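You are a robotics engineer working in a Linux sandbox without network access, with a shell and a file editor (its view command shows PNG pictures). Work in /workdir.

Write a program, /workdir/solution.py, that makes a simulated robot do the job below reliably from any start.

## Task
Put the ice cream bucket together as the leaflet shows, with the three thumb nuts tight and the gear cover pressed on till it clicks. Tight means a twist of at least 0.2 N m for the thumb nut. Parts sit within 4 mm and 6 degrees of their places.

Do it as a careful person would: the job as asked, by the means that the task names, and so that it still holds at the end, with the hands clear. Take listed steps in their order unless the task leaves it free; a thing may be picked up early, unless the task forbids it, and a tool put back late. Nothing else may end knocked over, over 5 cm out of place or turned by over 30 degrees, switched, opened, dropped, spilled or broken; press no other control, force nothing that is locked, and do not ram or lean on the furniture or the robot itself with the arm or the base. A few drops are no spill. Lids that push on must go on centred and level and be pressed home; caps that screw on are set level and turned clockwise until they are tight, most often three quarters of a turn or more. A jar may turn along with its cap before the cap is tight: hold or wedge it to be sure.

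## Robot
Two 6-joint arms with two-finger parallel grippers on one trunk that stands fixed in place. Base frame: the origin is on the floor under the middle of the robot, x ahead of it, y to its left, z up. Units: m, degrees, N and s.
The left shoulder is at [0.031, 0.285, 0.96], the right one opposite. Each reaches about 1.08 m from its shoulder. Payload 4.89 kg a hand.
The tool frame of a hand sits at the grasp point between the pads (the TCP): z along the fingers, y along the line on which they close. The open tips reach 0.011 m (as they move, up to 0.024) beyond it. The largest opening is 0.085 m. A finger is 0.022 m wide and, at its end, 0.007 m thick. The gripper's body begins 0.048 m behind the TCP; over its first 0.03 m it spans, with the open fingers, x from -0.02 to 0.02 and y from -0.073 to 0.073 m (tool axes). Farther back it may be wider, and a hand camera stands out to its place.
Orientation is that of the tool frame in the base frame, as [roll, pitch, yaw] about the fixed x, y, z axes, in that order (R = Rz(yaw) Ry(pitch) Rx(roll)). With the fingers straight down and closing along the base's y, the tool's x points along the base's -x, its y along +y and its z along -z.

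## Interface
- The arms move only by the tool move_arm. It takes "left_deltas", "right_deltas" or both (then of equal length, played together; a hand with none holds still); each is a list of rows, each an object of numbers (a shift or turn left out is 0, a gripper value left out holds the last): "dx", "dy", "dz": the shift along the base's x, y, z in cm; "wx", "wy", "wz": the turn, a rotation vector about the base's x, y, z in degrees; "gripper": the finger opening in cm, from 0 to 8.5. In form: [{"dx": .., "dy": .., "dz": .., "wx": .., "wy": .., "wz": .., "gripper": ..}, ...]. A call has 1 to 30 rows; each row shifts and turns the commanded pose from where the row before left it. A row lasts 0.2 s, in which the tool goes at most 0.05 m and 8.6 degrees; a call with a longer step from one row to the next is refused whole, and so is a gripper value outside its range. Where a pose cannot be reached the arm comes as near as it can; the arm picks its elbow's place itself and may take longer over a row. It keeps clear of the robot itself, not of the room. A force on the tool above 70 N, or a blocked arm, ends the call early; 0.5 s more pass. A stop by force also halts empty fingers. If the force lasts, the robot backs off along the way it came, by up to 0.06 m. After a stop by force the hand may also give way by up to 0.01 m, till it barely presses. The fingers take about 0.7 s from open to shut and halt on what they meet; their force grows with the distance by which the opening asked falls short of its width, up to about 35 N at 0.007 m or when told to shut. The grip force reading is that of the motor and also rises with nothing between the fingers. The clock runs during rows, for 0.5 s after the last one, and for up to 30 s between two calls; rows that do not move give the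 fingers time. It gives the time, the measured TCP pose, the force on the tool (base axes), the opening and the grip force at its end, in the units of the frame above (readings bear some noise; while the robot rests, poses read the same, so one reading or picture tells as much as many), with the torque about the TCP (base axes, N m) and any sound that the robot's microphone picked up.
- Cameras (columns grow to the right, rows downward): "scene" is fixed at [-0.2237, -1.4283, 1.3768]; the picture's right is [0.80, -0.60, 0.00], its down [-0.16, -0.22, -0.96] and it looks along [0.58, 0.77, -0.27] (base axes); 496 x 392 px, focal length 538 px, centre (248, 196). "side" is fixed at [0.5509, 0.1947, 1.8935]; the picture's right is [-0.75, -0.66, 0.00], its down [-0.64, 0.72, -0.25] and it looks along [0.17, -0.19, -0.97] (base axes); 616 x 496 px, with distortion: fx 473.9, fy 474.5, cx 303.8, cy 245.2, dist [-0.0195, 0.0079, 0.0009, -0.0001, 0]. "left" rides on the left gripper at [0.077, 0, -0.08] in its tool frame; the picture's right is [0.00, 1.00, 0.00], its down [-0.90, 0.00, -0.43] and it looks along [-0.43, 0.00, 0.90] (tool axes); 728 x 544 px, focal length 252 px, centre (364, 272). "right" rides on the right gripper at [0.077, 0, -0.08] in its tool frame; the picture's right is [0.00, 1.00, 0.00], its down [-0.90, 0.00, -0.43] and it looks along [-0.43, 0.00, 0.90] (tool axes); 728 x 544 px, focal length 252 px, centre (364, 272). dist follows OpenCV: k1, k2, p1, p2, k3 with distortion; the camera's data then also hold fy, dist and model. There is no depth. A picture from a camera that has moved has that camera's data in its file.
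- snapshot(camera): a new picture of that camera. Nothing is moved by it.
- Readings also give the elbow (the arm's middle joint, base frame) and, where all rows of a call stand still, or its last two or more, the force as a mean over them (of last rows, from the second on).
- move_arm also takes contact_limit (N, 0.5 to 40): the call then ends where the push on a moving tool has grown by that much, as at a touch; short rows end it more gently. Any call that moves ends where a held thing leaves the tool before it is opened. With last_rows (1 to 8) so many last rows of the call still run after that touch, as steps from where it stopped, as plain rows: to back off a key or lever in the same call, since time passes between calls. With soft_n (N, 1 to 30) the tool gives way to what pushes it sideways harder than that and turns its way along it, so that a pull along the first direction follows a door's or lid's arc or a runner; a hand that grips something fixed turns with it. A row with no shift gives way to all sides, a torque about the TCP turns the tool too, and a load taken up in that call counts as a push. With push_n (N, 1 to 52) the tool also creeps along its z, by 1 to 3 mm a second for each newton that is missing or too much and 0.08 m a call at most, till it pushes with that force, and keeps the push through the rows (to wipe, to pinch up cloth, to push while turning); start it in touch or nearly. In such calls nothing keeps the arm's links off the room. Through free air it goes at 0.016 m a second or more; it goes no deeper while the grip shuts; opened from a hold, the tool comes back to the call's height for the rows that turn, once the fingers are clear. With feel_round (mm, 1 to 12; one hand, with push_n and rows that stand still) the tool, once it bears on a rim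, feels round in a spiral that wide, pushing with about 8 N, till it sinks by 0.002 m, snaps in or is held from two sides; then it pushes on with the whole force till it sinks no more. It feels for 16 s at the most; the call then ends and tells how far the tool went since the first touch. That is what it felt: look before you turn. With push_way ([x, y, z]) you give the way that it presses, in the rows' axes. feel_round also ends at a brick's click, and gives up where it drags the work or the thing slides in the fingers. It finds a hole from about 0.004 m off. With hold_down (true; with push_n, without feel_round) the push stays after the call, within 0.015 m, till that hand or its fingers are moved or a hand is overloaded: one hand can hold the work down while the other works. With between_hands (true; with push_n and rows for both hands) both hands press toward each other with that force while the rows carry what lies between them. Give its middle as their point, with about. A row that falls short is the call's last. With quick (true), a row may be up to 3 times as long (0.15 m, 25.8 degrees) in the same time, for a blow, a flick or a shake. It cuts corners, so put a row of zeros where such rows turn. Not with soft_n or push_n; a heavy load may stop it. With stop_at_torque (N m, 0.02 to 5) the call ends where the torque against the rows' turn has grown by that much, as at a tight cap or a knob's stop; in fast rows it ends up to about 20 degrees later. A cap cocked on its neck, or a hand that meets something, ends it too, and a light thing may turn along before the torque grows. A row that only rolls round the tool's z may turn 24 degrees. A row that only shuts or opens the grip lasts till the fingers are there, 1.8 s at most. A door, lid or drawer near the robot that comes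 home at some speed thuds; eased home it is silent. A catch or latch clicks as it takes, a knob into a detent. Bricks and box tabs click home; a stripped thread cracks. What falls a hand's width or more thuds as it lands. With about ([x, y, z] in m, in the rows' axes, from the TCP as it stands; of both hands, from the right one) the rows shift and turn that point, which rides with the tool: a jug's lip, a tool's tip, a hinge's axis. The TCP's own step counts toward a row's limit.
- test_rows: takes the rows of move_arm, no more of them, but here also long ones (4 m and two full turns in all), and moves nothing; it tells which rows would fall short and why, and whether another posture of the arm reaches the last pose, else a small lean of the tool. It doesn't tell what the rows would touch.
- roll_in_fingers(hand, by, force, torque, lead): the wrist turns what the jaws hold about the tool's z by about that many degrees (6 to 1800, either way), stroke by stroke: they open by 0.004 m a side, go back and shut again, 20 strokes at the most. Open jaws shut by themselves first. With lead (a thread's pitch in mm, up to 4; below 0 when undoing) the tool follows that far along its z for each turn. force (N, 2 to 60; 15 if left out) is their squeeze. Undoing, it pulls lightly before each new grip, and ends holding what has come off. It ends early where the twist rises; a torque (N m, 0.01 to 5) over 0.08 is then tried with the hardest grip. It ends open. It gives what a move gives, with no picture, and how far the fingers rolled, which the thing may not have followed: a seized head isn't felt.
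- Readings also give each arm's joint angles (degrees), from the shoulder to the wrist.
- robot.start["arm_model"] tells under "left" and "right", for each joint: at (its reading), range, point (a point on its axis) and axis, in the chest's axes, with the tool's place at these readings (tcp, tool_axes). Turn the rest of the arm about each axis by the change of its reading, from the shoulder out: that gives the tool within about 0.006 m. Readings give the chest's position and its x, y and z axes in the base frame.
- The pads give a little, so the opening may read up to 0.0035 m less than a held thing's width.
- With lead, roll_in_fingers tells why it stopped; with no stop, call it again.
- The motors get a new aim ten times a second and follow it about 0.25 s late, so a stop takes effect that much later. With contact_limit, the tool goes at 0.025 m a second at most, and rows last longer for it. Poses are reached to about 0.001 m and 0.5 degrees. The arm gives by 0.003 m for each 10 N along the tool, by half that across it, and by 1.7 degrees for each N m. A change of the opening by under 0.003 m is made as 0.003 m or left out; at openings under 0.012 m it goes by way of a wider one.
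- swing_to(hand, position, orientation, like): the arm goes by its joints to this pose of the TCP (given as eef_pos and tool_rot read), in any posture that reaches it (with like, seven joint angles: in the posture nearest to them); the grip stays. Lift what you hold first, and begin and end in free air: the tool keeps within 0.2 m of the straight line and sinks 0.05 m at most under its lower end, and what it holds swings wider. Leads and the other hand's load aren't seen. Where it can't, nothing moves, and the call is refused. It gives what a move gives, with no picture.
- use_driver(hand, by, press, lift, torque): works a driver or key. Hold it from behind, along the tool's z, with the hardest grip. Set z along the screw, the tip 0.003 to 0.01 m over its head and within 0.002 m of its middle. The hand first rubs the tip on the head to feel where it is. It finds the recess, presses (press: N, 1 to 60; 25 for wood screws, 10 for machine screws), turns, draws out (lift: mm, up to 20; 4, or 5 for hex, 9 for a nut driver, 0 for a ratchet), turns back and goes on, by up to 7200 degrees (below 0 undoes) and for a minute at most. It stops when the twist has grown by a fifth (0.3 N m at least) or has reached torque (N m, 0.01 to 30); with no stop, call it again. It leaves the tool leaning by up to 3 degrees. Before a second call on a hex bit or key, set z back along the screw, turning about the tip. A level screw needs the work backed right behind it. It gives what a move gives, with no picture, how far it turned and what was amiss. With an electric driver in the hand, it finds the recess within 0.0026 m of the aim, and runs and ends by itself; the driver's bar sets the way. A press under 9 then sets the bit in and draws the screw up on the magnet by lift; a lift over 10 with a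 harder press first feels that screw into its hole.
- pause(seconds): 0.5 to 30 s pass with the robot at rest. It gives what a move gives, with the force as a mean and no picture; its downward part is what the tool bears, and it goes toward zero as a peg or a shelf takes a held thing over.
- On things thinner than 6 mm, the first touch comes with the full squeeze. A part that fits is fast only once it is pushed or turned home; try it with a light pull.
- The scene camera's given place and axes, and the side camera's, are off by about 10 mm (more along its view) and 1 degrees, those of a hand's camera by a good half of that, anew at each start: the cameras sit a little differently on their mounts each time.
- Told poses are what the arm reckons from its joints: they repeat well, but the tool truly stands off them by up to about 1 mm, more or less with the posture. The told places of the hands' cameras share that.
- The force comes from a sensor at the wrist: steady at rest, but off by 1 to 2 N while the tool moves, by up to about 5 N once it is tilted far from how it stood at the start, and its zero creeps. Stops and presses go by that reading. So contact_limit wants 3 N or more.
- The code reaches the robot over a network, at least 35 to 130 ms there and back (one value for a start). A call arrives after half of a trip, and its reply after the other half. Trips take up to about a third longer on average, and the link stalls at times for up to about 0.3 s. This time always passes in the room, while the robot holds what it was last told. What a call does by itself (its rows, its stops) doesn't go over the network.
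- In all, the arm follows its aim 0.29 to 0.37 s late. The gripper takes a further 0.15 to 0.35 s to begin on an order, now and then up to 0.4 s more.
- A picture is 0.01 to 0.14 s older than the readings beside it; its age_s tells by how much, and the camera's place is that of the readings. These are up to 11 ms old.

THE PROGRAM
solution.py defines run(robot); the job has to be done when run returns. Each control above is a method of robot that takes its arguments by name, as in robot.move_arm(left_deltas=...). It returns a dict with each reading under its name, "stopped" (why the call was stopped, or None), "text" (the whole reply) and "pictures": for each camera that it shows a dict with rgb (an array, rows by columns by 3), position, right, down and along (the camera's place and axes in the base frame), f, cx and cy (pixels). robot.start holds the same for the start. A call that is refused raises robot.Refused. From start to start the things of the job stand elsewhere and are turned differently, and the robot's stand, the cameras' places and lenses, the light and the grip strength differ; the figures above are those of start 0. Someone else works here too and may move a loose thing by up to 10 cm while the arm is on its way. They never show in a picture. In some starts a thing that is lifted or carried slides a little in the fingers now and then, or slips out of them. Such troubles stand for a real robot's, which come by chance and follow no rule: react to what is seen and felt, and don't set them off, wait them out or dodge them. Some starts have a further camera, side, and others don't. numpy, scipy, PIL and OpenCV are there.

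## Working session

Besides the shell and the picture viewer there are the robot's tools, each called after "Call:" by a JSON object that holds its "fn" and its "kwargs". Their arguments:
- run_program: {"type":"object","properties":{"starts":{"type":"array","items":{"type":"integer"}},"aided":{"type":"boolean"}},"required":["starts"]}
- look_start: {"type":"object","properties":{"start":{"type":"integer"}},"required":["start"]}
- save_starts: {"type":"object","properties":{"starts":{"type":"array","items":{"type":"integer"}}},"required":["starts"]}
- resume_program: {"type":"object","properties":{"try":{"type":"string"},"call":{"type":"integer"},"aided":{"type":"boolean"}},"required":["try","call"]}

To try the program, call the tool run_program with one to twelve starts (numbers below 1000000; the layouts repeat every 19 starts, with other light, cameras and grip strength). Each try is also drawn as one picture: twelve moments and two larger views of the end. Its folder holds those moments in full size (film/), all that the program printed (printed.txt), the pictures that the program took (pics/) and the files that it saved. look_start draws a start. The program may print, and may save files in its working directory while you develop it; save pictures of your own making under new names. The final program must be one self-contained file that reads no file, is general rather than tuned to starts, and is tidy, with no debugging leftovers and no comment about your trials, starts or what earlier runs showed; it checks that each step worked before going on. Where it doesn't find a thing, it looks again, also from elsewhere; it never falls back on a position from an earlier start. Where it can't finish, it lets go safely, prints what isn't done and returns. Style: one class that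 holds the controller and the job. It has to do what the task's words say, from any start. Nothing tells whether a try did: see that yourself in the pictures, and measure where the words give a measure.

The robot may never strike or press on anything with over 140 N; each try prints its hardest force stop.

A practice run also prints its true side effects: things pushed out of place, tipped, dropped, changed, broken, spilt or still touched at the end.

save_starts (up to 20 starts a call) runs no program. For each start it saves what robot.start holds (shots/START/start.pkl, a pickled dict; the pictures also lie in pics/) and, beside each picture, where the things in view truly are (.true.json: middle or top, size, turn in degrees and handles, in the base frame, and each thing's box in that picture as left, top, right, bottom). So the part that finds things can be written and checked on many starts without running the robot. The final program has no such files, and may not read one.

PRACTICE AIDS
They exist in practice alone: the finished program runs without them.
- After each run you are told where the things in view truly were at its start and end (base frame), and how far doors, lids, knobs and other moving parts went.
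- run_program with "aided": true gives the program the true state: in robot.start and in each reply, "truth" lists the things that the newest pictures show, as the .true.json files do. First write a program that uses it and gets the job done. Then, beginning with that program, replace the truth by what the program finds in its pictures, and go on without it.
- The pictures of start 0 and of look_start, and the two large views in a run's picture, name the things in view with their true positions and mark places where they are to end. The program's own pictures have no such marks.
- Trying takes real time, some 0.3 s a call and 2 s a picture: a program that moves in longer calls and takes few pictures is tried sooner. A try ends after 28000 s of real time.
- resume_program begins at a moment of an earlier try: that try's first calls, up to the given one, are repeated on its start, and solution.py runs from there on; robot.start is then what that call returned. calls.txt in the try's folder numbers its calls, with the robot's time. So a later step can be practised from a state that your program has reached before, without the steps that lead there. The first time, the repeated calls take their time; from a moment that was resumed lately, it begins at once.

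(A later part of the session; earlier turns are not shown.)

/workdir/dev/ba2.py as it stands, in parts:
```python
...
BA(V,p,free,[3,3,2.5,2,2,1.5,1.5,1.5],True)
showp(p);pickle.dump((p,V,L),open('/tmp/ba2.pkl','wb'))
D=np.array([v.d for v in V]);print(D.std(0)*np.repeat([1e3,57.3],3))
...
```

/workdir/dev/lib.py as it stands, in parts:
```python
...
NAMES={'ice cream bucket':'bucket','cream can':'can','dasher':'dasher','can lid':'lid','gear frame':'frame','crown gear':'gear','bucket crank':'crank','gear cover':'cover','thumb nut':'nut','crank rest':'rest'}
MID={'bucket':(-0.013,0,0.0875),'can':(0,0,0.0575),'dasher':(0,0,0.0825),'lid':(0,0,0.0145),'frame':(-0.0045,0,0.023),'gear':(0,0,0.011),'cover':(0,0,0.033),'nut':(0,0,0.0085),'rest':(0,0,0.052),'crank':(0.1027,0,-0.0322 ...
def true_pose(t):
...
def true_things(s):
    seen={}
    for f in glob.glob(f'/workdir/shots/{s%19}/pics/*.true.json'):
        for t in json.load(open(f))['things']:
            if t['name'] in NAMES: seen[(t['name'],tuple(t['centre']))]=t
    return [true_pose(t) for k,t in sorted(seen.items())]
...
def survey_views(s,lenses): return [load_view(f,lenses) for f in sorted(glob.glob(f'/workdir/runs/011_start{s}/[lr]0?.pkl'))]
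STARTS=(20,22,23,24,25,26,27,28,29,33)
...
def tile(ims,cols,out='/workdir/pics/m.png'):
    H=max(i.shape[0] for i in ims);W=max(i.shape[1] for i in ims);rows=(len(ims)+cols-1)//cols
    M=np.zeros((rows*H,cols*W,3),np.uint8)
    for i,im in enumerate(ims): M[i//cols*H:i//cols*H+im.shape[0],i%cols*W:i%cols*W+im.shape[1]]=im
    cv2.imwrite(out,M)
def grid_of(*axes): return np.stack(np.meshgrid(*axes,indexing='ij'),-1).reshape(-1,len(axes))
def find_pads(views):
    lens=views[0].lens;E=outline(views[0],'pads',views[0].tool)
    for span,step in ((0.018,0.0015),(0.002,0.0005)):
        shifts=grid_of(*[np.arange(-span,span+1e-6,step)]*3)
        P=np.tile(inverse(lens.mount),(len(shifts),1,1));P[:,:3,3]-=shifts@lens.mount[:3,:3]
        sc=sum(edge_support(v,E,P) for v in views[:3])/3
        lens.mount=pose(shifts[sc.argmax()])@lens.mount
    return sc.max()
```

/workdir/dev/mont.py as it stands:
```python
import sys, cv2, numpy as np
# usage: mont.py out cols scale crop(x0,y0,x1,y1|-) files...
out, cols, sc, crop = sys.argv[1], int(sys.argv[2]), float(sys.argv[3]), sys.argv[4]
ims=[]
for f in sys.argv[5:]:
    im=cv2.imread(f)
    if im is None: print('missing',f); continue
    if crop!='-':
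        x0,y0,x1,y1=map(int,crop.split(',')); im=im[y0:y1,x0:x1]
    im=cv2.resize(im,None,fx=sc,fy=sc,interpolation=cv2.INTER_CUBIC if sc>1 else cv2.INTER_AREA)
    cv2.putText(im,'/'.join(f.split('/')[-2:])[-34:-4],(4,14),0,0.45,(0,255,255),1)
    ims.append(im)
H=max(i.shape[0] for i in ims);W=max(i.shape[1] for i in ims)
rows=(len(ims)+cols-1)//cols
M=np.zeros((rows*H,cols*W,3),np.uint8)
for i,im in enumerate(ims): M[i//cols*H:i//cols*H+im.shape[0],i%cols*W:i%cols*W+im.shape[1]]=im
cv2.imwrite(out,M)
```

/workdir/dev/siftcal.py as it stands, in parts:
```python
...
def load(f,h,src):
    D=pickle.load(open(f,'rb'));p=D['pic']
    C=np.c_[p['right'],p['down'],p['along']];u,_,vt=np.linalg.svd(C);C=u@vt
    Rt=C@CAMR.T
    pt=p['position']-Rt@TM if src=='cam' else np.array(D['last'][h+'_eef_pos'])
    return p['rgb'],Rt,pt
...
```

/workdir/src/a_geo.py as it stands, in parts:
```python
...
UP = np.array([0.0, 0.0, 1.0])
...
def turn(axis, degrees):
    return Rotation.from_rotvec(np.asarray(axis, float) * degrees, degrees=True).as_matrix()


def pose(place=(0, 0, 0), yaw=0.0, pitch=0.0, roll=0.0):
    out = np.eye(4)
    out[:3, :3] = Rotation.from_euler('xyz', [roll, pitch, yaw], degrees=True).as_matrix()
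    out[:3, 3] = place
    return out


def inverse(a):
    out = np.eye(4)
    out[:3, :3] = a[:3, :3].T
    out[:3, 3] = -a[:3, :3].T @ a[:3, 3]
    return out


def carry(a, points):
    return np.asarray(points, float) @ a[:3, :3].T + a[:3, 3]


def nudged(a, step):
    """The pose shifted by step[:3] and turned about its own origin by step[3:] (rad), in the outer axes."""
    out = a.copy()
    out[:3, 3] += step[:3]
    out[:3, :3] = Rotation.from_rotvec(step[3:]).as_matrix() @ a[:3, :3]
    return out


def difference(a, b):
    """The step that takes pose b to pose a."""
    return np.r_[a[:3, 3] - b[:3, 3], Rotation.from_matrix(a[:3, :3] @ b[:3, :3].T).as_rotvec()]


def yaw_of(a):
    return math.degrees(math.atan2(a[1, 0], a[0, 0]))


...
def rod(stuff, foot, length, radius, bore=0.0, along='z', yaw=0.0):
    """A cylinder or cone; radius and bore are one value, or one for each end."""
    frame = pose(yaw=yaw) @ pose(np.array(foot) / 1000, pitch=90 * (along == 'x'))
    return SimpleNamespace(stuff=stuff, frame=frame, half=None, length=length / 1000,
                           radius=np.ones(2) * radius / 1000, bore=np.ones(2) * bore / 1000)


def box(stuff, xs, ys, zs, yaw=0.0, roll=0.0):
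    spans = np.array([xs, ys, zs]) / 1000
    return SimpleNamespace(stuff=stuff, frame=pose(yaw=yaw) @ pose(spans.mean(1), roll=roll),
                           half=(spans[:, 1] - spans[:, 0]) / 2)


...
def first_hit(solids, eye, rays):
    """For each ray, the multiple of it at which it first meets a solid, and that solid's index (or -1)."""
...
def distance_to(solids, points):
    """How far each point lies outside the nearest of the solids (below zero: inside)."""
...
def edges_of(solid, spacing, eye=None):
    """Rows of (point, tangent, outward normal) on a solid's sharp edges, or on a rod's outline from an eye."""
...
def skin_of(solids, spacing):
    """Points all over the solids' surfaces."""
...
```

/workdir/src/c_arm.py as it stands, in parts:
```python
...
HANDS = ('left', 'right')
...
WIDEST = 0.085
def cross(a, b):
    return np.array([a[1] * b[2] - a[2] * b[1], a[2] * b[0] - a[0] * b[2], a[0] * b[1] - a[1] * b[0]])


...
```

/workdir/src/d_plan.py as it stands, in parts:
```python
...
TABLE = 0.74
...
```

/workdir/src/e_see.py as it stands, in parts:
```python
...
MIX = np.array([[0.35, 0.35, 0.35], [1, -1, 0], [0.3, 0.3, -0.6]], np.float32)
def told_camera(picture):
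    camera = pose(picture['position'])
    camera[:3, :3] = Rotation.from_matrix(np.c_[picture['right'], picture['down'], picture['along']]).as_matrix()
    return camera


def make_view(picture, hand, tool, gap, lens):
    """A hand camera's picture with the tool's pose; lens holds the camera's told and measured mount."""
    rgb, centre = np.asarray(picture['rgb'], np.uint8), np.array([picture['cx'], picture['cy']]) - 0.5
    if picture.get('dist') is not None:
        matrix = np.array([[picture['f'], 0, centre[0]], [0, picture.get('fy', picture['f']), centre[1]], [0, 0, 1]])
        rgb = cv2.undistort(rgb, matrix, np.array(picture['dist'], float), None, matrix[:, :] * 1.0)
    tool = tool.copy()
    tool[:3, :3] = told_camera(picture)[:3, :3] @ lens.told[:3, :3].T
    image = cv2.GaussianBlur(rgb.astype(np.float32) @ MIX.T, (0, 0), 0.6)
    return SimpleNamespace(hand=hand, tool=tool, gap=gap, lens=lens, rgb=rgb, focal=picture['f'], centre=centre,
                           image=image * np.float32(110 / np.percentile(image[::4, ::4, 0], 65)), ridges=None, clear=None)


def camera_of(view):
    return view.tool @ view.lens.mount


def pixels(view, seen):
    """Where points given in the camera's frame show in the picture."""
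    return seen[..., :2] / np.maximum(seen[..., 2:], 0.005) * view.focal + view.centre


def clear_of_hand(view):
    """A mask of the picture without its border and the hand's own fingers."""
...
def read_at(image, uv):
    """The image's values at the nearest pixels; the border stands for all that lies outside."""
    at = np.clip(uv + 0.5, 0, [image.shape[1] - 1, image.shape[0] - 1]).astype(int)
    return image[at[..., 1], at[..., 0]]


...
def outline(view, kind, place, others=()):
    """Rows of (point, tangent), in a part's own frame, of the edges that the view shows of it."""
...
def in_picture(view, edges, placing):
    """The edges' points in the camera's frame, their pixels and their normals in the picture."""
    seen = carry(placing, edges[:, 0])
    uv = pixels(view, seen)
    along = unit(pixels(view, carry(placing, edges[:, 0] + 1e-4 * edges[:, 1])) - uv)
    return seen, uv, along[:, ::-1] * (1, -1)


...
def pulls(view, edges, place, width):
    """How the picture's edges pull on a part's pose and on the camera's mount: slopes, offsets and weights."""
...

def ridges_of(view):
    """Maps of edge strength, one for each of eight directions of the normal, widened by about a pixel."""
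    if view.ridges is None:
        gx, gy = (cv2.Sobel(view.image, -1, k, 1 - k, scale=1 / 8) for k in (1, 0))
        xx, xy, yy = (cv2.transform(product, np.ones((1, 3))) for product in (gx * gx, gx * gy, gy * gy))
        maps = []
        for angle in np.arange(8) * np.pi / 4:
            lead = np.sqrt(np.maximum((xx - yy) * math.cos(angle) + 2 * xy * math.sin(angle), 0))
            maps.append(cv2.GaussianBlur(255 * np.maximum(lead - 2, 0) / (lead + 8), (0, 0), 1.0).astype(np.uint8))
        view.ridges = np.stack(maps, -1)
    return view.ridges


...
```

View /workdir/pics/m.png

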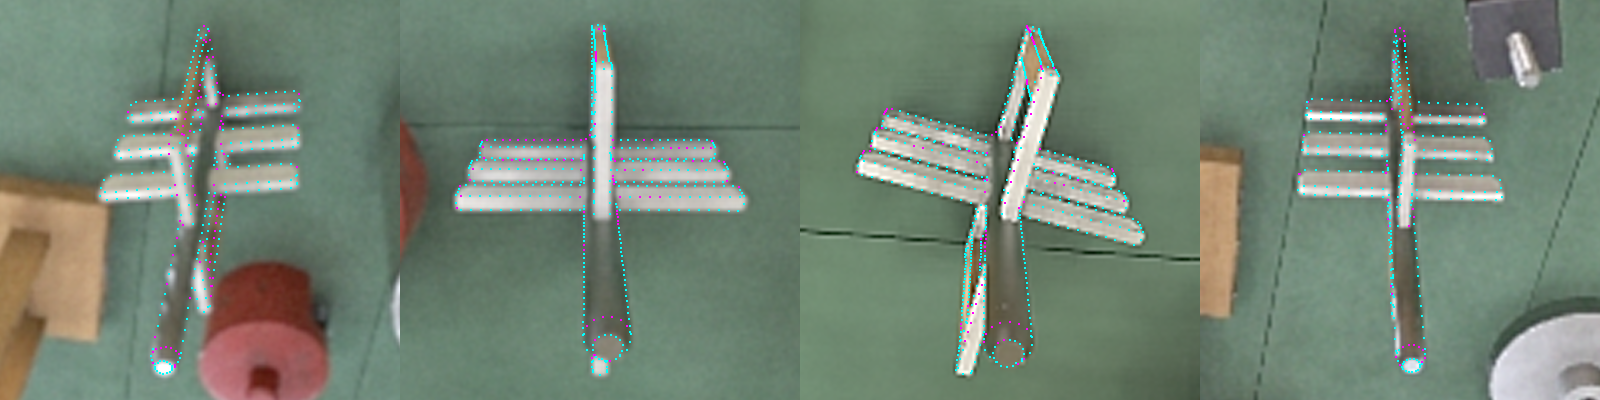

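```bash
cd /workdir; cat > src/b_parts.py <<'EOF'


# ---------------------------------------------------------------- the parts, each about the middle of its foot

STUDS = (75.0, 180.0, -75.0)
STUD_CIRCLE = 113.0


def forks(stuff, places, foot, seat):
    """Posts with a notch on top, for the crank's shaft."""
    solids = []
    for x in places:
        solids.append(box(stuff, (x - 3.9, x + 3.9), (-10.9, 10.9), (foot, seat)))
        solids += [box(stuff, (x - 3.9, x + 3.9), ys, (seat, seat + 13.5)) for ys in ((-10.9, -5.3), (5.3, 10.9))]
    return solids


def part_solids():
    def hoop(z):
        radius = 88.3 + 11.9 * np.array([z, z + 13.2]) / 139.5
        return rod('iron', (0, 0, z), 13.2, radius, radius - 1)

    bucket = [rod('wood', (0, 0, 0), 139.5, (88.1, 100), (76.5, 88.7)), rod('wood', (0, 0, 0), 15, 80), hoop(16.2), hoop(98)]
    frame = [rod('red', (0, 0, 0), 11, 37.1, 5.8), rod('red', (0, 0, 11), 6.2, 31.6, 27.4),
             box('red', (35, 114), (-10.6, 10.6), (0, 10))] + forks('red', (46, 110.1), 10, 30.8)
    for yaw in STUDS:
        bucket += [box('iron', (98.7, 124.7), (-12.8, 12.8), (145.4, 150.8), yaw),
                   rod('steel', (STUD_CIRCLE, 0, 150.8), 23.4, 2.6, yaw=yaw)]
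        frame += [box('red', (35, 106), (-9.7, 9.7), (0, 10), yaw), rod('red', (STUD_CIRCLE, 0, 0), 11.1, 12, 3.6, yaw=yaw)]
    dasher = [rod('steel', (0, 0, 0), 160.1, 4.9), rod('steel', (0, 0, 160.1), 4.3, (4.9, 3))]
    dasher += [box('steel', (-43.7, 43.7), (-2.1, 2.1), (z, z + 11.7)) for z in (0, 87.6)]
    dasher += [box('steel', (-2.1, 2.1), (-43.7, 43.7), (z, z + 11.5)) for z in (0, 29.8, 59.8)]
    dasher += [box('wood', (34.1, 43.7), (-1.7, 1.7), (11.7, 87.6), yaw) for yaw in (0, 180)]
    crank = [rod(stuff, (x, 0, z), length, radius, along='x') for stuff, x, z, length, radius in (
        ('brass', 14.1, 0, 11.1, 13.4), ('steel', 25.2, 0, 105.5, 3.8), ('steel', 100.5, 0, 4.2, 7.3),
        ('steel', 115.5, 0, 4.2, 7.3), ('wood', 135.7, -70, 20, (6.7, 9.7)), ('wood', 155.7, -70, 28.3, 9.7),
        ('wood', 184, -70, 7, (9.7, 6.5)))]
    return dict(
        bucket=bucket, frame=frame, dasher=dasher,
        crank=crank + [box('steel', (130.7, 135.7), (-6.3, 6.3), (-77.3, 6.8))],
        rest=[box('wood', (-50.8, 50.8), (-39.7, 39.7), (0, 14.5))] + forks('wood', (-25.1, 38.9), 14.5, 90),
        can=[rod('steel', (0, 0, 0), 114.3, 48.1, 45.2), rod('steel', (0, 0, 0), 3, 45.2)],
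        lid=[rod('steel', (0, 0, 0), 12.1, 52.4, 5.6), rod('steel', (0, 0, 12.1), 16.1, 14.9, 5.6)],
        nut=[rod('brass', (0, 0, 4.8), 11.4, 13.5, 2.8), rod('brass', (0, 0, 0), 4.8, 9, 2.8)],
        gear=[rod('brass', (0, 0, 0), 6.6, 26.1, 4.9), rod('brass', (0, 0, 6.6), 14.5, 10.5, 4.9)],
        cover=[rod('red', (0, 0, 0), 44.3, 35.7), rod('red', (0, 0, 44.3), 19.1, 9)],
        pads=[box('hand', (-10.3, 11.4), ys, (-26, 11.1)) for ys in ((42.5, 49), (-49, -42.5))])


SOLIDS = part_solids()
SKINS = {kind: skin_of(solids, 0.007) for kind, solids in SOLIDS.items()}
BOUNDS = {kind: (skin.min(0), skin.max(0)) for kind, skin in SKINS.items()}
HULLS = {kind: box('', *(1000 * np.array(bounds).T + (-1, 1))) for kind, bounds in BOUNDS.items()}
EOF
cat > /tmp/o.py <<'EOF'
exec(open('/workdir/dev/lib.py').read())
for s in range(19):
    th=true_things(s);r=[t for t in th if t.kind=='rest'][0];c=[t for t in th if t.kind=='crank'][0]
    rel=inverse(r.pose)@c.pose
    print(s,r.pose[:2,3]*1000,round(r.raw['yaw']),'crank rel',rel[:3,3]*1000,round(yaw_of(rel),1),c.raw['tilt'],c.raw['foot_top_z'],len(th))
EOF
python /tmp/o.py; python dev/mont.py pics/m.png 4 0.6 - runs/011_start2[2679]/crank_a.png runs/011_start2[2679]/r04.png
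```

```text
0 [ 668. -374.] -100 crank rel [-71.3    0.46  94.2 ] 0.0 0 [0.755, 0.849] 12
1 [ 634. -395.] -96 crank rel [-70.56   0.36  94.2 ] 0.0 0 [0.755, 0.849] 12
2 [ 640. -387.] -91 crank rel [-71.69  -0.46  94.2 ] 0.0 0 [0.755, 0.849] 12
3 [ 703. -411.] -90 crank rel [-136.37   85.32    4.37] 2.0 29 [0.683, 0.85] 12
4 [ 716. -250.] -111 crank rel [-71.68   0.12  94.2 ] -0.0 0 [0.755, 0.849] 12Traceback (most recent call last):
  File "/tmp/o.py", line 3, in <module>
    th=true_things(s);r=[t for t in th if t.kind=='rest'][0];c=[t for t in th if t.kind=='crank'][0]
                        ~~~~~~~~~~~~~~~~~~~~~~~~~~~~~~~~~^^^
IndexError: list index out of range
```

View /workdir/pics/m.png

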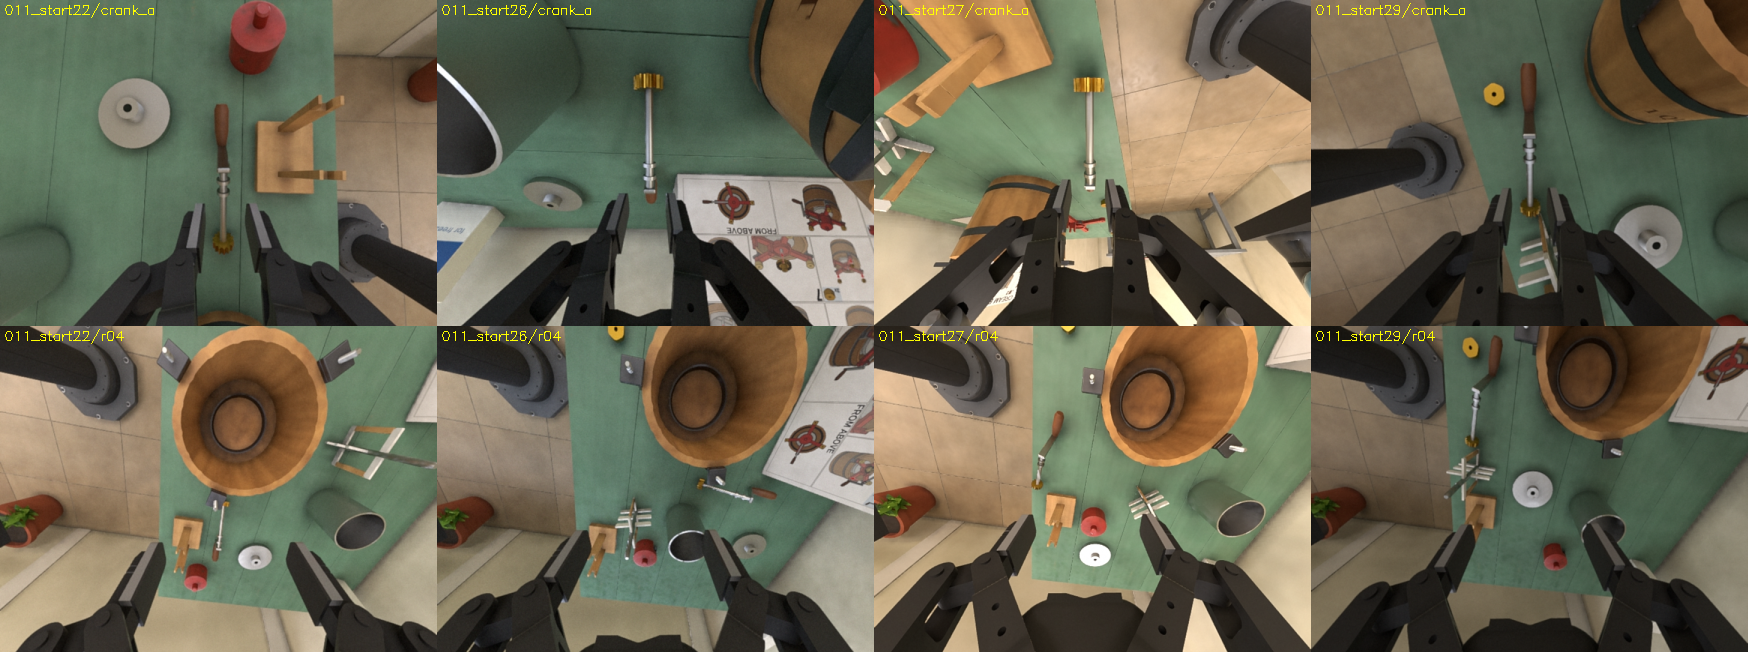

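```bash
cd /workdir; python - <<'EOF'
s=open('src/e_see.py').read()
old=s[s.index("def make_view"):s.index("def camera_of")]
new='''def make_view(picture, hand, tool, gap, lens):
    """A hand camera's picture with the tool's pose; lens holds the camera's told and measured mount."""
    rgb = np.asarray(picture['rgb'], np.uint8)
    tool = tool.copy()
    tool[:3, :3] = told_camera(picture)[:3, :3] @ lens.told[:3, :3].T
    image = cv2.GaussianBlur(rgb.astype(np.float32) @ MIX.T, (0, 0), 0.6)
    return SimpleNamespace(hand=hand, tool=tool, gap=gap, lens=lens, rgb=rgb, focal=picture['f'],
                           centre=np.array([picture['cx'], picture['cy']]) - 0.5, clear=None,
                           image=image * np.float32(110 / np.percentile(image[::4, ::4, 0], 65)))


'''
s=s.replace(old,new)
s=s[:s.index("def ridges_of")]
s+='''def grid_of(*axes):
    return np.stack(np.meshgrid(*axes, indexing='ij'), -1).reshape(-1, len(axes))


def edge_tensor(image):
    """The direction (as a doubled angle) of the edge at each pixel, scaled by how sure an edge it is."""
    gx, gy = (cv2.Sobel(image, -1, k, 1 - k, scale=1 / 8) for k in (1, 0))
    a, b = (cv2.transform(product, np.ones((1, 3))) for product in (gx * gx - gy * gy, 2 * gx * gy))
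    square = cv2.magnitude(a, b) + 4
    share = 1 / (square + 5 * cv2.sqrt(square))
    return cv2.merge([a * share, b * share])


def edge_support(view, tensor, edges, placings):
    """For each placing of a part in the camera's frame, how well the picture's edges bear its outline out."""
    normals = in_picture(view, edges, placings[len(placings) // 2])[2]
    doubled = np.c_[normals[:, 0] ** 2 - normals[:, 1] ** 2, 2 * normals[:, 0] * normals[:, 1]]
    uv = pixels(view, edges[:, 0] @ placings[:, :3, :3].transpose(0, 2, 1) + placings[:, None, :3, 3])
    return (read_at(tensor, uv) * doubled).sum(2).mean(1)


def find_pads(views):
    """Shifts a camera's mount till the open pads show where the pictures have them."""
    lens, edges = views[0].lens, outline(views[0], 'pads', views[0].tool)[::3]
    tensor = cv2.GaussianBlur(sum(edge_tensor(view.image) for view in views), (0, 0), 1.0)
    for span, step in ((np.array([0.021, 0.018, 0.03]), 0.001), (np.full(3, 0.002), 0.0004)):
        shifts = grid_of(*[np.arange(-half, half + 1e-6, step) for half in span])
        support = []
        for some in np.array_split(shifts, 1 + len(shifts) // 4000):
            placings = np.tile(inverse(lens.mount), (len(some), 1, 1))
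            placings[:, :3, 3] -= some @ lens.mount[:3, :3]
            support.append(edge_support(views[0], tensor, edges, placings))
        lens.mount = pose(shifts[np.concatenate(support).argmax()]) @ lens.mount


# ---------------------------------------------------------------- fitting models to pictures

SIGHT = 0.52


def body(things, shift, twist, axes=np.eye(3)):
    """Things that move as one in a fit, with how far they may be expected to: mm and degrees, along the axes."""
    weights = np.zeros((6, 6))
    for first, slack in ((0, np.ones(3) * shift / 1000), (3, np.radians(np.ones(3) * twist))):
        weights[first:first + 3, first:first + 3] = axes @ np.diag(slack ** -2.0) @ axes.T
    return SimpleNamespace(things=things, weights=weights, before=things[0].pose.copy())


def standing(thing, shift=10):
    """The body of a thing that stands on the table."""
    if thing.kind == 'crank':
        return body([thing], (shift, shift, 3), (4, 4, 10))
    return body([thing], (shift, shift, 0.1), (0.05, 0.05, 10 if thing.kind in TURNED else 0.01))


def sightings(views, thing, scene):
    """The views that show a thing from near enough, each with its outline there."""
    others = [other for other in scene if other is not thing]
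    middle, found = carry(thing.pose, np.mean(BOUNDS[thing.kind], axis=0)), []
    for view in views:
        seen = carry(inverse(camera_of(view)), middle)
        if seen[2] > 0.02 and np.linalg.norm(seen) < SIGHT:
            edges = outline(view, thing.kind, thing.pose, others)
            found += [(view, edges)] * (len(edges) >= 8)
    return found


def adjust(views, bodies, scene, widths, lenses=()):
    """Moves the bodies, and the mounts of the lenses, till the models' edges lie on the pictures' edges."""
    size = 6 * (len(bodies) + len(lenses))
    lens_at = {id(lens): 6 * (len(bodies) + k) for k, lens in enumerate(lenses)}
    terms = [(6 * k, group, thing, view, edges) for k, group in enumerate(bodies) for thing in group.things
             for view, edges in sightings(views, thing, scene)]
    terms += [(None, None, SimpleNamespace(pose=view.tool), view, outline(view, 'pads', view.tool))
              for view in views if lenses and view.gap > WIDEST - 0.0005]
    for width in widths:
        normal, right = np.zeros((size, size)), np.zeros(size)
        for first, group, thing, view, edges in terms:
            pull, slopes = pulls(view, edges, thing.pose, width), np.zeros((len(edges), size))
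            if group:
                lever = thing.pose[:3, 3] - group.things[0].pose[:3, 3]
                slopes[:, first:first + 6] = pull.on_part
                slopes[:, first + 3:first + 6] += np.cross(lever, pull.on_part[:, :3])
            if id(view.lens) in lens_at:
                slopes[:, lens_at[id(view.lens)]:][:, :6] = pull.on_mount
            normal += slopes.T * pull.weights @ slopes
            right += slopes.T * pull.weights @ pull.offsets
        priors = [(group.weights, difference(group.before, group.things[0].pose)) for group in bodies]
        priors += [(np.diag(np.repeat([0.01, 0.005], 3) ** -2), difference(lens.told, lens.mount)) for lens in lenses]
        for k, (weights, way_back) in enumerate(priors):
            normal[6 * k:6 * k + 6, 6 * k:6 * k + 6] += weights
            right[6 * k:6 * k + 6] += weights @ way_back
        steps = np.linalg.solve(normal, right).reshape(-1, 6)
        for group, step in zip(bodies, steps):
            motion = nudged(group.things[0].pose, step) @ inverse(group.things[0].pose)
            for thing in group.things:
                thing.pose = motion @ thing.pose
        for lens, step in zip(lenses, steps[len(bodies):]):
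            lens.mount = nudged(lens.mount, step)


def agreement(views, thing, scene):
    """The share of a thing's outline that the pictures show an edge for, and how many points were tried."""
    met = [pulls(view, edges, thing.pose, 2).met for view, edges in sightings(views, thing, scene)]
    count = sum(map(len, met))
    return sum(map(np.sum, met)) / (count + 5), count


# ---------------------------------------------------------------- finding things on the table

CELL = 0.0025
LAYER = 0.004
TURNED = dict(bucket=360, frame=360, dasher=180, rest=360, crank=360)
CRANK_POSES = (pose(UP * 0.0942), pose(UP * 0.0044, pitch=-29), pose(UP * 0.0135, roll=88), pose(UP * 0.0135, roll=-88))


def new_sweep(views, low, high):
    """An area, to be mapped from above at any height."""
    size = tuple(int(n) for n in np.ceil((np.array(high) - low) / CELL))
    return SimpleNamespace(views=views, corner=np.array(low, float), size=size, layers={})


def from_above(sweep, view, image, height):
    """The image as a map of a level plane (rows along y), and how well the view shows each cell."""
    camera = inverse(camera_of(view))
    lens = np.array([[view.focal, 0, view.centre[0]], [0, view.focal, view.centre[1]], [0, 0, 1]])
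    matrix = lens @ np.c_[camera[:3, :2] * CELL, carry(camera, (*sweep.corner, height))]
    mapped, clear = (cv2.warpPerspective(source, matrix, sweep.size, flags=cv2.INTER_LINEAR | cv2.WARP_INVERSE_MAP)
                     for source in (image, clear_of_hand(view)))
    eye = camera_of(view)[:3, 3]
    x, y = (np.arange(count, dtype=np.float32) for count in sweep.size)
    ahead = np.float32(matrix[2, 0]) * x + (np.float32(matrix[2, 1]) * y + np.float32(matrix[2, 2]))[:, None] > 0.02
    far = (x * CELL + np.float32(sweep.corner[0] - eye[0])) ** 2 + (y[:, None] * CELL + np.float32(sweep.corner[1] - eye[1])) ** 2
    steep = np.clip(1.4 - far / np.float32(1.6 * (eye[2] - height) ** 2 + 1e-6), 0, 1)
    return mapped, steep * (cv2.erode(clear, np.ones((3, 3), np.uint8)) & ahead)


def layer_of(sweep, level):
    """The edges that the views agree on at one height over the table."""
    if level not in sweep.layers:
        total, weight = np.zeros((*sweep.size[::-1], 2), np.float32), np.float32(0.4)
        for view in sweep.views:
            mapped, shown = from_above(sweep, view, view.image, TABLE + level * LAYER)
            total += edge_tensor(mapped) * shown[..., None]
            weight = weight + shown
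        sweep.layers[level] = cv2.split(cv2.GaussianBlur(total / weight[..., None], (0, 0), 0.6))
    return sweep.layers[level]


def top_edges(kind, resting):
    """Rows of (point, tangent) of the edges that a resting part shows from above."""
    eye = carry(inverse(resting), carry(resting, np.mean(BOUNDS[kind], axis=0)) + 3 * UP)
    spacing = max(0.002, np.linalg.norm(np.subtract(*BOUNDS[kind])[:2]) / 35)
    edges = np.concatenate([edges_of(solid, spacing, where) for solid in SOLIDS[kind] for where in (None, eye)])
    outer = edges[:, 0] + 0.0004 * edges[:, 2]
    edges = edges[(distance_to(SOLIDS[kind], outer) > 0.00012) & (first_hit(SOLIDS[kind], eye, outer - eye)[0] > 1)]
    edges = edges @ resting[:3, :3].T + np.outer((1, 0, 0), resting[:3, 3])
    edges = edges[(abs(edges[:, 1, 2]) < 0.7) & (edges[:, 2, 2] > -0.3)]
    return edges[::1 + len(edges) // 150, :2]


def likely_places(sweep, kind, resting, count):
    """The poses at which a part's top edges best fit the mapped ones, each with its score."""
    edges = top_edges(kind, resting)
    middle = (edges[:, 0].min(0) + edges[:, 0].max(0)) / 2 * (1, 1, 0) * (kind == 'crank')
    reach = np.hypot(*(edges[:, 0] - middle)[:, :2].T).max()
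    yaws = np.arange(0, TURNED[kind], math.degrees(0.0055 / reach)) if kind in TURNED else [0]
    layers = [layer_of(sweep, round(z / LAYER)) for z in edges[:, 0, 2]]
    (wide, high), rim = sweep.size, int(reach / CELL) + 2
    best, best_yaw = np.zeros((high, wide), np.float32), np.zeros((high, wide))
    for yaw in yaws:
        score = np.zeros((high + 2 * rim, wide + 2 * rim), np.float32)
        points, tangents = (edges - [middle, (0, 0, 0)]).transpose(1, 0, 2) @ turn(UP, yaw).T
        doubled = 2 * np.arctan2(tangents[:, 1], tangents[:, 0]) + np.pi
        for (x, y), angle, (a, b) in zip(rim - np.round(points[:, :2] / CELL).astype(int), doubled, layers):
            score[y:y + high, x:x + wide] += cv2.addWeighted(a, math.cos(angle), b, math.sin(angle), 0)
        score = score[rim:-rim, rim:-rim] / len(edges)
        best_yaw[score > best] = yaw
        best = np.maximum(best, score)
    places = []
    for _ in range(count):
        y, x = np.unravel_index(best.argmax(), best.shape)
        places.append((best[y, x], pose((*(sweep.corner + CELL * np.array([x, y])), TABLE), best_yaw[y, x]) @ pose(-middle) @ resting))
        cv2.circle(best, (int(x), int(y)), 6, 0, -1)
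    return places
'''
open('src/e_see.py','w').write(s)
s=open('dev/lib.py').read()
s=s[:s.index('def grid_of')]
s=s.replace("'crank':(0.1027,0,-0.0322)","'crank':(0.1025,0,-0.0325)")
open('dev/lib.py','w').write(s)
EOF
cat > dev/t1.py <<'EOF'
exec(open('/workdir/dev/lib.py').read())
p,V,L=pickle.load(open('/tmp/ba2.pkl','rb'));del V
for s in map(int,sys.argv[1:]):
    lenses={};vs=survey_views(s,lenses);th=true_things(s);t0=time.time()
    for h in HANDS: find_pads([v for v in vs if v.hand==h])
    adjust(vs,[],[],(3,2,2),list(lenses.values()))
    print(s,'pads',round(time.time()-t0,1),[difference(lenses[h].mount,L[s][h].mount)*np.repeat([1e3,57.3],3) for h in HANDS])
    sw=new_sweep(vs,(0.45,-0.8),(1.25,0.8))
    for kind in ('bucket','frame','rest','can','lid','cover','dasher','gear','nut','crank'):
        t0=time.time();C=sum([likely_places(sw,kind,r,5) for r in (CRANK_POSES[:2] if kind=='crank' else [pose()])],[]);C.sort(key=lambda c:-c[0])
        out=[]
        for sc,P in C[:6]:
            d=min([difference(P,t.pose) for t in th if t.kind==kind] or [np.ones(6)],key=lambda d:np.linalg.norm(d[:3]))
            out.append(f"{sc:.2f}"+(f"*({np.linalg.norm(d[:3])*1e3:.0f},{np.degrees(d[5]) if kind in TURNED else 0:.0f})" if np.linalg.norm(d[:3])<0.012 else ''))
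        print('  ',kind,round(time.time()-t0,1),'s',' '.join(out))
EOF
python dev/t1.py 20 22 > /tmp/a.txt & python dev/t1.py 24 27; wait; cat /tmp/a.txt
```

```text
24 pads 1.7 [array([-0.  ,  0.29,  0.31, -0.18, -0.02,  0.25]), array([-0.01, -0.17,  0.05, -0.05, -0.02, -0.05])]
   bucket 2.4 s 0.46*(0,0) 0.20 0.20 0.19 0.18
   frame 3.2 s 0.42*(2,-1) 0.17 0.14 0.14 0.14
   rest 1.1 s 0.31 0.21 0.20 0.18 0.17
   can 0.1 s 0.44*(3,0) 0.17 0.16 0.15 0.14
   lid 0.2 s 0.54*(1,0) 0.19 0.17 0.17 0.17
   cover 0.1 s 0.57*(3,0) 0.20 0.20 0.20 0.20
   dasher 1.1 s 0.41*(1,-177) 0.20 0.19 0.18 0.18
   gear 0.2 s 0.56*(2,0) 0.31 0.30 0.30 0.28
   nut 0.1 s 0.50*(1,0) 0.47*(2,0) 0.46*(1,0) 0.29 0.27
   crank 5.3 s 0.27*(1,-1) 0.19 0.18 0.16 0.16 0.15
27 pads 1.7 [array([-0.11, -0.21, -0.19, -0.01,  0.08, -0.1 ]), array([-0.03,  0.17, -0.04,  0.09, -0.01,  0.03])]
   bucket 2.5 s 0.43*(2,1) 0.22 0.21 0.19 0.18
   frame 3.1 s 0.47*(2,-1) 0.14 0.14 0.14 0.12
   rest 1.2 s 0.39*(1,-2) 0.23 0.21 0.19 0.19
   can 0.2 s 0.44*(3,0) 0.20 0.17 0.16 0.16
   lid 0.2 s 0.59*(0,0) 0.19 0.18 0.16 0.15
   cover 0.2 s 0.66*(1,0) 0.22 0.22 0.22 0.19
   dasher 1.2 s 0.43*(0,-1) 0.25 0.23 0.21 0.19
   gear 0.2 s 0.55*(2,0) 0.30 0.29 0.28 0.26
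   nut 0.1 s 0.52*(1,0) 0.50*(1,0) 0.47*(2,0) 0.27 0.26
   crank 4.8 s 0.22*(2,1) 0.16 0.15 0.14 0.14 0.14
20 pads 1.7 [array([-0.04,  0.23, -0.  ,  0.13,  0.02,  0.03]), array([ 0.06,  0.35,  0.12,  0.13, -0.08,  0.1 ])]
   bucket 2.2 s 0.43*(1,1) 0.23 0.22 0.18 0.18
   frame 3.2 s 0.44*(2,-0) 0.16 0.15 0.14 0.12
   rest 1.1 s 0.34*(1,-179) 0.23 0.22 0.19 0.19
   can 0.1 s 0.52*(3,0) 0.19 0.18 0.18 0.18
   lid 0.1 s 0.58*(1,0) 0.19 0.17 0.17 0.16
   cover 0.1 s 0.62*(1,0) 0.22 0.22 0.19 0.19
   dasher 1.0 s 0.42*(2,-179) 0.24 0.21 0.21 0.20
   gear 0.1 s 0.57*(1,0) 0.32 0.32 0.29 0.26
   nut 0.1 s 0.49*(1,0) 0.47*(1,0) 0.46*(3,0) 0.28 0.27
   crank 5.0 s 0.26*(2,-1) 0.19 0.16 0.15 0.15 0.15
22 pads 1.6 [array([-0.22,  0.1 , -0.22,  0.02,  0.19,  0.04]), array([ 0.15,  0.02, -0.09,  0.02, -0.19,  0.  ])]
   bucket 2.5 s 0.45*(2,1) 0.21 0.19 0.19 0.17
   frame 3.1 s 0.44*(2,1) 0.16 0.15 0.14 0.12
   rest 1.2 s 0.37*(1,-2) 0.22 0.20 0.19 0.18
   can 0.1 s 0.47*(1,0) 0.17 0.17 0.16 0.15
   lid 0.2 s 0.53*(2,0) 0.20 0.19 0.16 0.16
   cover 0.2 s 0.58*(1,0) 0.21 0.21 0.21 0.20
   dasher 1.2 s 0.34*(2,179) 0.18 0.18 0.17 0.17
   gear 0.2 s 0.55*(1,0) 0.28 0.28 0.26 0.23
   nut 0.2 s 0.48*(1,0) 0.47*(0,0) 0.45*(2,0) 0.27 0.25
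   crank 5.2 s 0.21*(2,1) 0.16 0.15 0.14 0.14 0.13
```

```bash
cd /workdir; cat > dev/t2.py <<'EOF'
exec(open('/workdir/dev/lib.py').read())
p,V,L=pickle.load(open('/tmp/ba2.pkl','rb'));del V
def colour(views,thing,scene):
    out=[]
    sol=SOLIDS[thing.kind][0 if thing.kind!='x' else 0]
    for v,_ in sightings(views,thing,scene):
        C=camera_of(v);eye=carry(inverse(thing.pose),C[:3,3]);P=skin_of([sol],0.004);P=P[abs(first_hit(SOLIDS[thing.kind],eye,P-eye)[0]-1)<0.01]
        if len(P): out.append(read_at(v.image,pixels(v,carry(inverse(C)@thing.pose,P))))
    return np.median(np.concatenate(out),0) if out else np.zeros(3)
for s in map(int,sys.argv[1:]):
    lenses={};vs=survey_views(s,lenses);th=true_things(s);t0=time.time()
    for h in HANDS: find_pads([v for v in vs if v.hand==h])
    adjust(vs,[],[],(3,2,2),list(lenses.values()))
    sw=new_sweep(vs,(0.45,-0.8),(1.25,0.8));scene=[];print(s)
    for kind in ('bucket','frame','rest','can','lid','cover','dasher','gear','nut','crank'):
        t0=time.time();C=sum([likely_places(sw,kind,r,5) for r in (CRANK_POSES if kind=='crank' else [pose()])],[]);C.sort(key=lambda c:-c[0])
        out=[];R=[]
        for sc,P in C[:5]:
            t=SimpleNamespace(kind=kind,pose=P)
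            if any(distance_to(SOLIDS[o.kind],carry(inverse(o.pose)@P,SKINS[kind])).min()<-0.003 for o in scene): continue
            adjust(vs,[standing(t)],scene,(4,3,2,2));a,n=agreement(vs,t,scene);R.append((a,t))
            d=min([difference(t.pose,o.pose) for o in th if o.kind==kind] or [np.ones(6)],key=lambda d:np.linalg.norm(d[:3]))
            out.append(f"{sc:.2f}/{a:.2f}"+(f"*{np.linalg.norm(d[:3])*1e3:.1f}" if np.linalg.norm(d[:3])<0.012 else ''))
        R.sort(key=lambda r:-r[0]);scene+=[t for a,t in R[:3 if kind=='nut' else 1]]
        print('  ',kind,' '.join(out))
    adjust(vs,[standing(t,3) for t in scene],scene,(2,2,1.5),list(lenses.values()))
    print('  ',[difference(lenses[h].mount,L[s][h].mount)*np.repeat([1e3,57.3],3) for h in HANDS],time.process_time())
EOF
python dev/t2.py 23 25 > /tmp/a.txt & python dev/t2.py 26 29; wait; cat /tmp/a.txt
```

```text
26
   bucket 0.41/0.82*0.7 0.20/0.18 0.20/0.18 0.19/0.15 0.19/0.15
   frame 0.42/0.78*1.2 0.16/0.15 0.15/0.18 0.15/0.14 0.15/0.13
   rest 0.38/0.73*0.7 0.22/0.17 0.20/0.19 0.17/0.12 0.17/0.20
   can 0.67/0.78*1.3 0.19/0.07 0.17/0.05 0.17/0.25
   lid 0.43/0.87*1.6 0.17/0.09 0.17/0.08 0.15/0.07
   cover 0.63/0.85*1.4 0.21/0.13 0.19/0.14 0.18/0.25
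   dasher 0.43/0.67*0.4 0.21/0.00 0.19/0.13 0.19/0.17 0.19/0.13
   gear 0.56/0.83*0.8 0.33/0.13 0.28/0.12 0.28/0.11
   nut 0.52/0.90*0.8 0.52/0.82*0.1 0.48/0.81*0.8
   crank 0.23/0.23 0.20/0.47*2.6 0.19/0.21
   [array([ 0.03, -0.03, -0.07,  0.  , -0.02, -0.02]), array([-0.03,  0.07, -0.01,  0.03,  0.01,  0.02])] 22.7140187
29
   bucket 0.44/0.82*1.5 0.22/0.22 0.20/0.15 0.20/0.15 0.18/0.14
   frame 0.43/0.80*1.3 0.16/0.14 0.15/0.15 0.15/0.15 0.14/0.11
   rest 0.39/0.72*0.4 0.21/0.23 0.20/0.23 0.19/0.10 0.19/0.23
   can 0.65/0.74*0.3 0.18/0.09 0.18/0.07 0.18/0.06
   lid 0.61/0.86*0.2 0.19/0.11 0.17/0.11 0.16/0.09
   cover 0.64/0.88*0.5 0.21/0.12 0.20/0.18 0.19/0.38
   dasher 0.39/0.74*0.4 0.21/0.22 0.19/0.04 0.18/0.13 0.18/0.24
   gear 0.57/0.88*0.3 0.32/0.15 0.31/0.15 0.29/0.07
   nut 0.53/0.90*0.3 0.53/0.85*0.9 0.50/0.88*0.2
   crank 0.24/0.19 0.21/0.64*1.7 0.19/0.23
   [array([-0.03,  0.01, -0.04,  0.03,  0.02, -0.02]), array([-0.  , -0.02, -0.04,  0.01,  0.  , -0.02])] 45.382782361
23
   bucket 0.44/0.80*1.7 0.20/0.18 0.20/0.16 0.19/0.16 0.18/0.15
   frame 0.42/0.80*0.4 0.15/0.14 0.15/0.14 0.14/0.14 0.12/0.14
   rest 0.30/0.38*0.8 0.23/0.22 0.19/0.24 0.19/0.08 0.19/0.08
   can 0.28/0.71*0.8
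   lid 0.59/0.79*0.4 0.16/0.09 0.16/0.14 0.16/0.07
   cover 0.64/0.81*0.7 0.21/0.17
   dasher 0.34/0.75*0.2 0.18/0.08 0.17/0.15
   gear 0.53/0.84*0.9 0.31/0.11 0.30/0.15 0.30/0.11
   nut 0.51/0.82*0.5 0.51/0.73*0.4 0.49/0.71*0.8
   crank 0.27/0.59*0.3 0.24/0.23 0.19/0.21 0.19/0.15 0.18/0.20
   [array([-0.03,  0.05, -1.41, -0.02,  0.01,  0.03]), array([ 0.  ,  0.03, -0.07,  0.03, -0.  , -0.01])] 22.644283118
25
   bucket 0.43/0.82*1.0 0.21/0.21 0.19/0.18 0.19/0.16 0.17/0.16
   frame 0.42/0.75*1.1 0.15/0.16 0.15/0.18 0.13/0.17 0.12/0.15
   rest 0.29/0.72*0.7 0.20/0.17 0.18/0.24 0.18/0.12 0.17/0.24
   can 0.65/0.78*0.9 0.26/0.08 0.20/0.08 0.18/0.10
   lid 0.50/0.90*1.0 0.17/0.08 0.16/0.23 0.16/0.07
   cover 0.61/0.85*1.1 0.23/0.12 0.22/0.15
   dasher 0.36/0.70*1.3 0.20/0.12 0.19/0.00 0.19/0.14 0.18/0.17
   gear 0.57/0.79*0.7 0.31/0.15 0.29/0.10 0.28/0.13
   nut 0.50/0.75*0.5 0.50/0.82*0.2 0.48/0.73*0.5
   crank 0.28/0.67*0.6 0.23/0.35 0.19/0.18 0.19/0.16
   [array([-0.02,  0.05, -0.05,  0.02,  0.01,  0.01]), array([-0.02,  0.05, -0.02,  0.01, -0.01,  0.03])] 45.435026208
```

```bash
cd /workdir; cat >> src/e_see.py <<'EOF'


def overlap(thing, other):
    return distance_to(SOLIDS[other.kind], carry(inverse(other.pose) @ thing.pose, SKINS[thing.kind])).min() < -0.003


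def search(sweep, kind, scene, count=1):
    """Up to so many things of a kind that the sweep's pictures show apart from the scene's things."""
    restings, tries = (CRANK_POSES, 10) if kind == 'crank' else ([pose()], count + 3)
    places = sorted((found for resting in restings for found in likely_places(sweep, kind, resting, tries)), key=lambda f: -f[0])
    places = [place for _, place in places[:tries]]
    if kind == 'rest':
        places.append(places[0] @ pose(yaw=180))
    rated = []
    for place in places:
        thing = SimpleNamespace(kind=kind, pose=place)
        if not any(overlap(thing, other) for other in scene):
            adjust(sweep.views, [standing(thing)], scene, (4, 3, 2, 2))
            rated.append((agreement(sweep.views, thing, scene)[0], thing))
    found = []
    for share, thing in sorted(rated, key=lambda r: -r[0]):
        if share > (0.4 if kind in ('crank', 'rest') else 0.5) and not any(overlap(thing, other) for other in found):
            found.append(thing)
    return found[:count]


def map_table(sweep, scene):
    """Maps of the distance to the table's edge, and to whatever else than the scene's things stands on it."""
    cells = sweep.corner + CELL * grid_of(*map(np.arange, sweep.size[::-1]))[:, ::-1]
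    beside = np.min([np.linalg.norm(cells - thing.pose[:2, 3], axis=1) for thing in scene], axis=0).reshape(sweep.size[::-1]) < 0.1
    bare = np.zeros(sweep.size[::-1], np.uint8)
    for hand in HANDS:
        hues = []
        for view in (view for view in sweep.views if view.hand == hand):
            hue = cv2.blur(np.log(view.rgb[..., ::2] + np.float32(8)) - np.log(view.rgb[..., 1:2] + np.float32(8)), (3, 3))
            for thing in scene:
                seen = carry(inverse(camera_of(view)) @ thing.pose, SKINS[thing.kind])
                if thing.kind == 'can' and seen[:, 2].min() > 0.02:
                    cv2.fillConvexPoly(hue, cv2.convexHull(np.round(pixels(view, seen)).astype(np.int32)), (9, 9))
            hue, shown = from_above(sweep, view, hue, TABLE, 6)
            hues.append((hue, shown > 0))
        usual = np.median(np.concatenate([hue[shown & beside] for hue, shown in hues]), axis=0)
        for hue, shown in hues:
            bare |= cv2.morphologyEx((shown & (np.linalg.norm(hue - usual, axis=2) < 0.13)).astype(np.uint8), cv2.MORPH_OPEN, np.ones((3, 3)))
    top = np.zeros_like(bare)
    cv2.fillConvexPoly(top, cv2.convexHull(max(cv2.findContours(bare, cv2.RETR_EXTERNAL, cv2.CHAIN_APPROX_SIMPLE)[0], key=cv2.contourArea)), 1)
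    for thing in scene:
        foot = np.round((carry(thing.pose, SKINS[thing.kind])[:, :2] - sweep.corner) / CELL).astype(np.int32)
        cv2.fillConvexPoly(bare, cv2.convexHull(foot), 1)
    clutter = cv2.morphologyEx(top & ~bare, cv2.MORPH_OPEN, np.ones((13, 13)))
    return SimpleNamespace(corner=sweep.corner, inside=CELL * cv2.distanceTransform(top, cv2.DIST_L2, 5),
                           apart=CELL * cv2.distanceTransform(1 - clutter, cv2.DIST_L2, 5))
EOF
python - <<'EOF'
s=open('/workdir/src/e_see.py').read()
s=s.replace("def from_above(sweep, view, image, height):","def from_above(sweep, view, image, height, spread=1.6):").replace("np.float32(1.6 * (eye[2]","np.float32(spread * (eye[2]")
open('/workdir/src/e_see.py','w').write(s)
EOF
cat > /tmp/o.py <<'EOF'
exec(open('/workdir/dev/lib.py').read())
p,V,L=pickle.load(open('/tmp/ba2.pkl','rb'));del V;ims=[]
for s in STARTS:
    vs=survey_views(s,L[s]);th=true_things(s);sw=new_sweep(vs,(0.45,-0.8),(1.35,0.8));t0=time.time();T=map_table(sw,th)
    im=np.median([np.where(sh[...,None]>0,m,np.nan) for m,sh in [from_above(sw,v,v.rgb,TABLE,6) for v in vs[:1]]],0)
    im=np.nanmedian([np.where(sh[...,None]>0,m,np.nan) for m,sh in [from_above(sw,v,v.rgb,TABLE,6) for v in vs]],0);im=np.nan_to_num(im).astype(np.uint8)[...,::-1].copy()
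    cv2.drawContours(im,cv2.findContours((T.inside>0).astype(np.uint8),0,1)[0],-1,(0,255,255),1)
    cv2.drawContours(im,cv2.findContours((T.apart==0).astype(np.uint8),0,1)[0],-1,(255,0,255),2)
    ims.append(im)
tile(ims,5)
EOF
python /tmp/o.py 2>&1 | grep -v -i warn | tail
```

```text
(no output)
```

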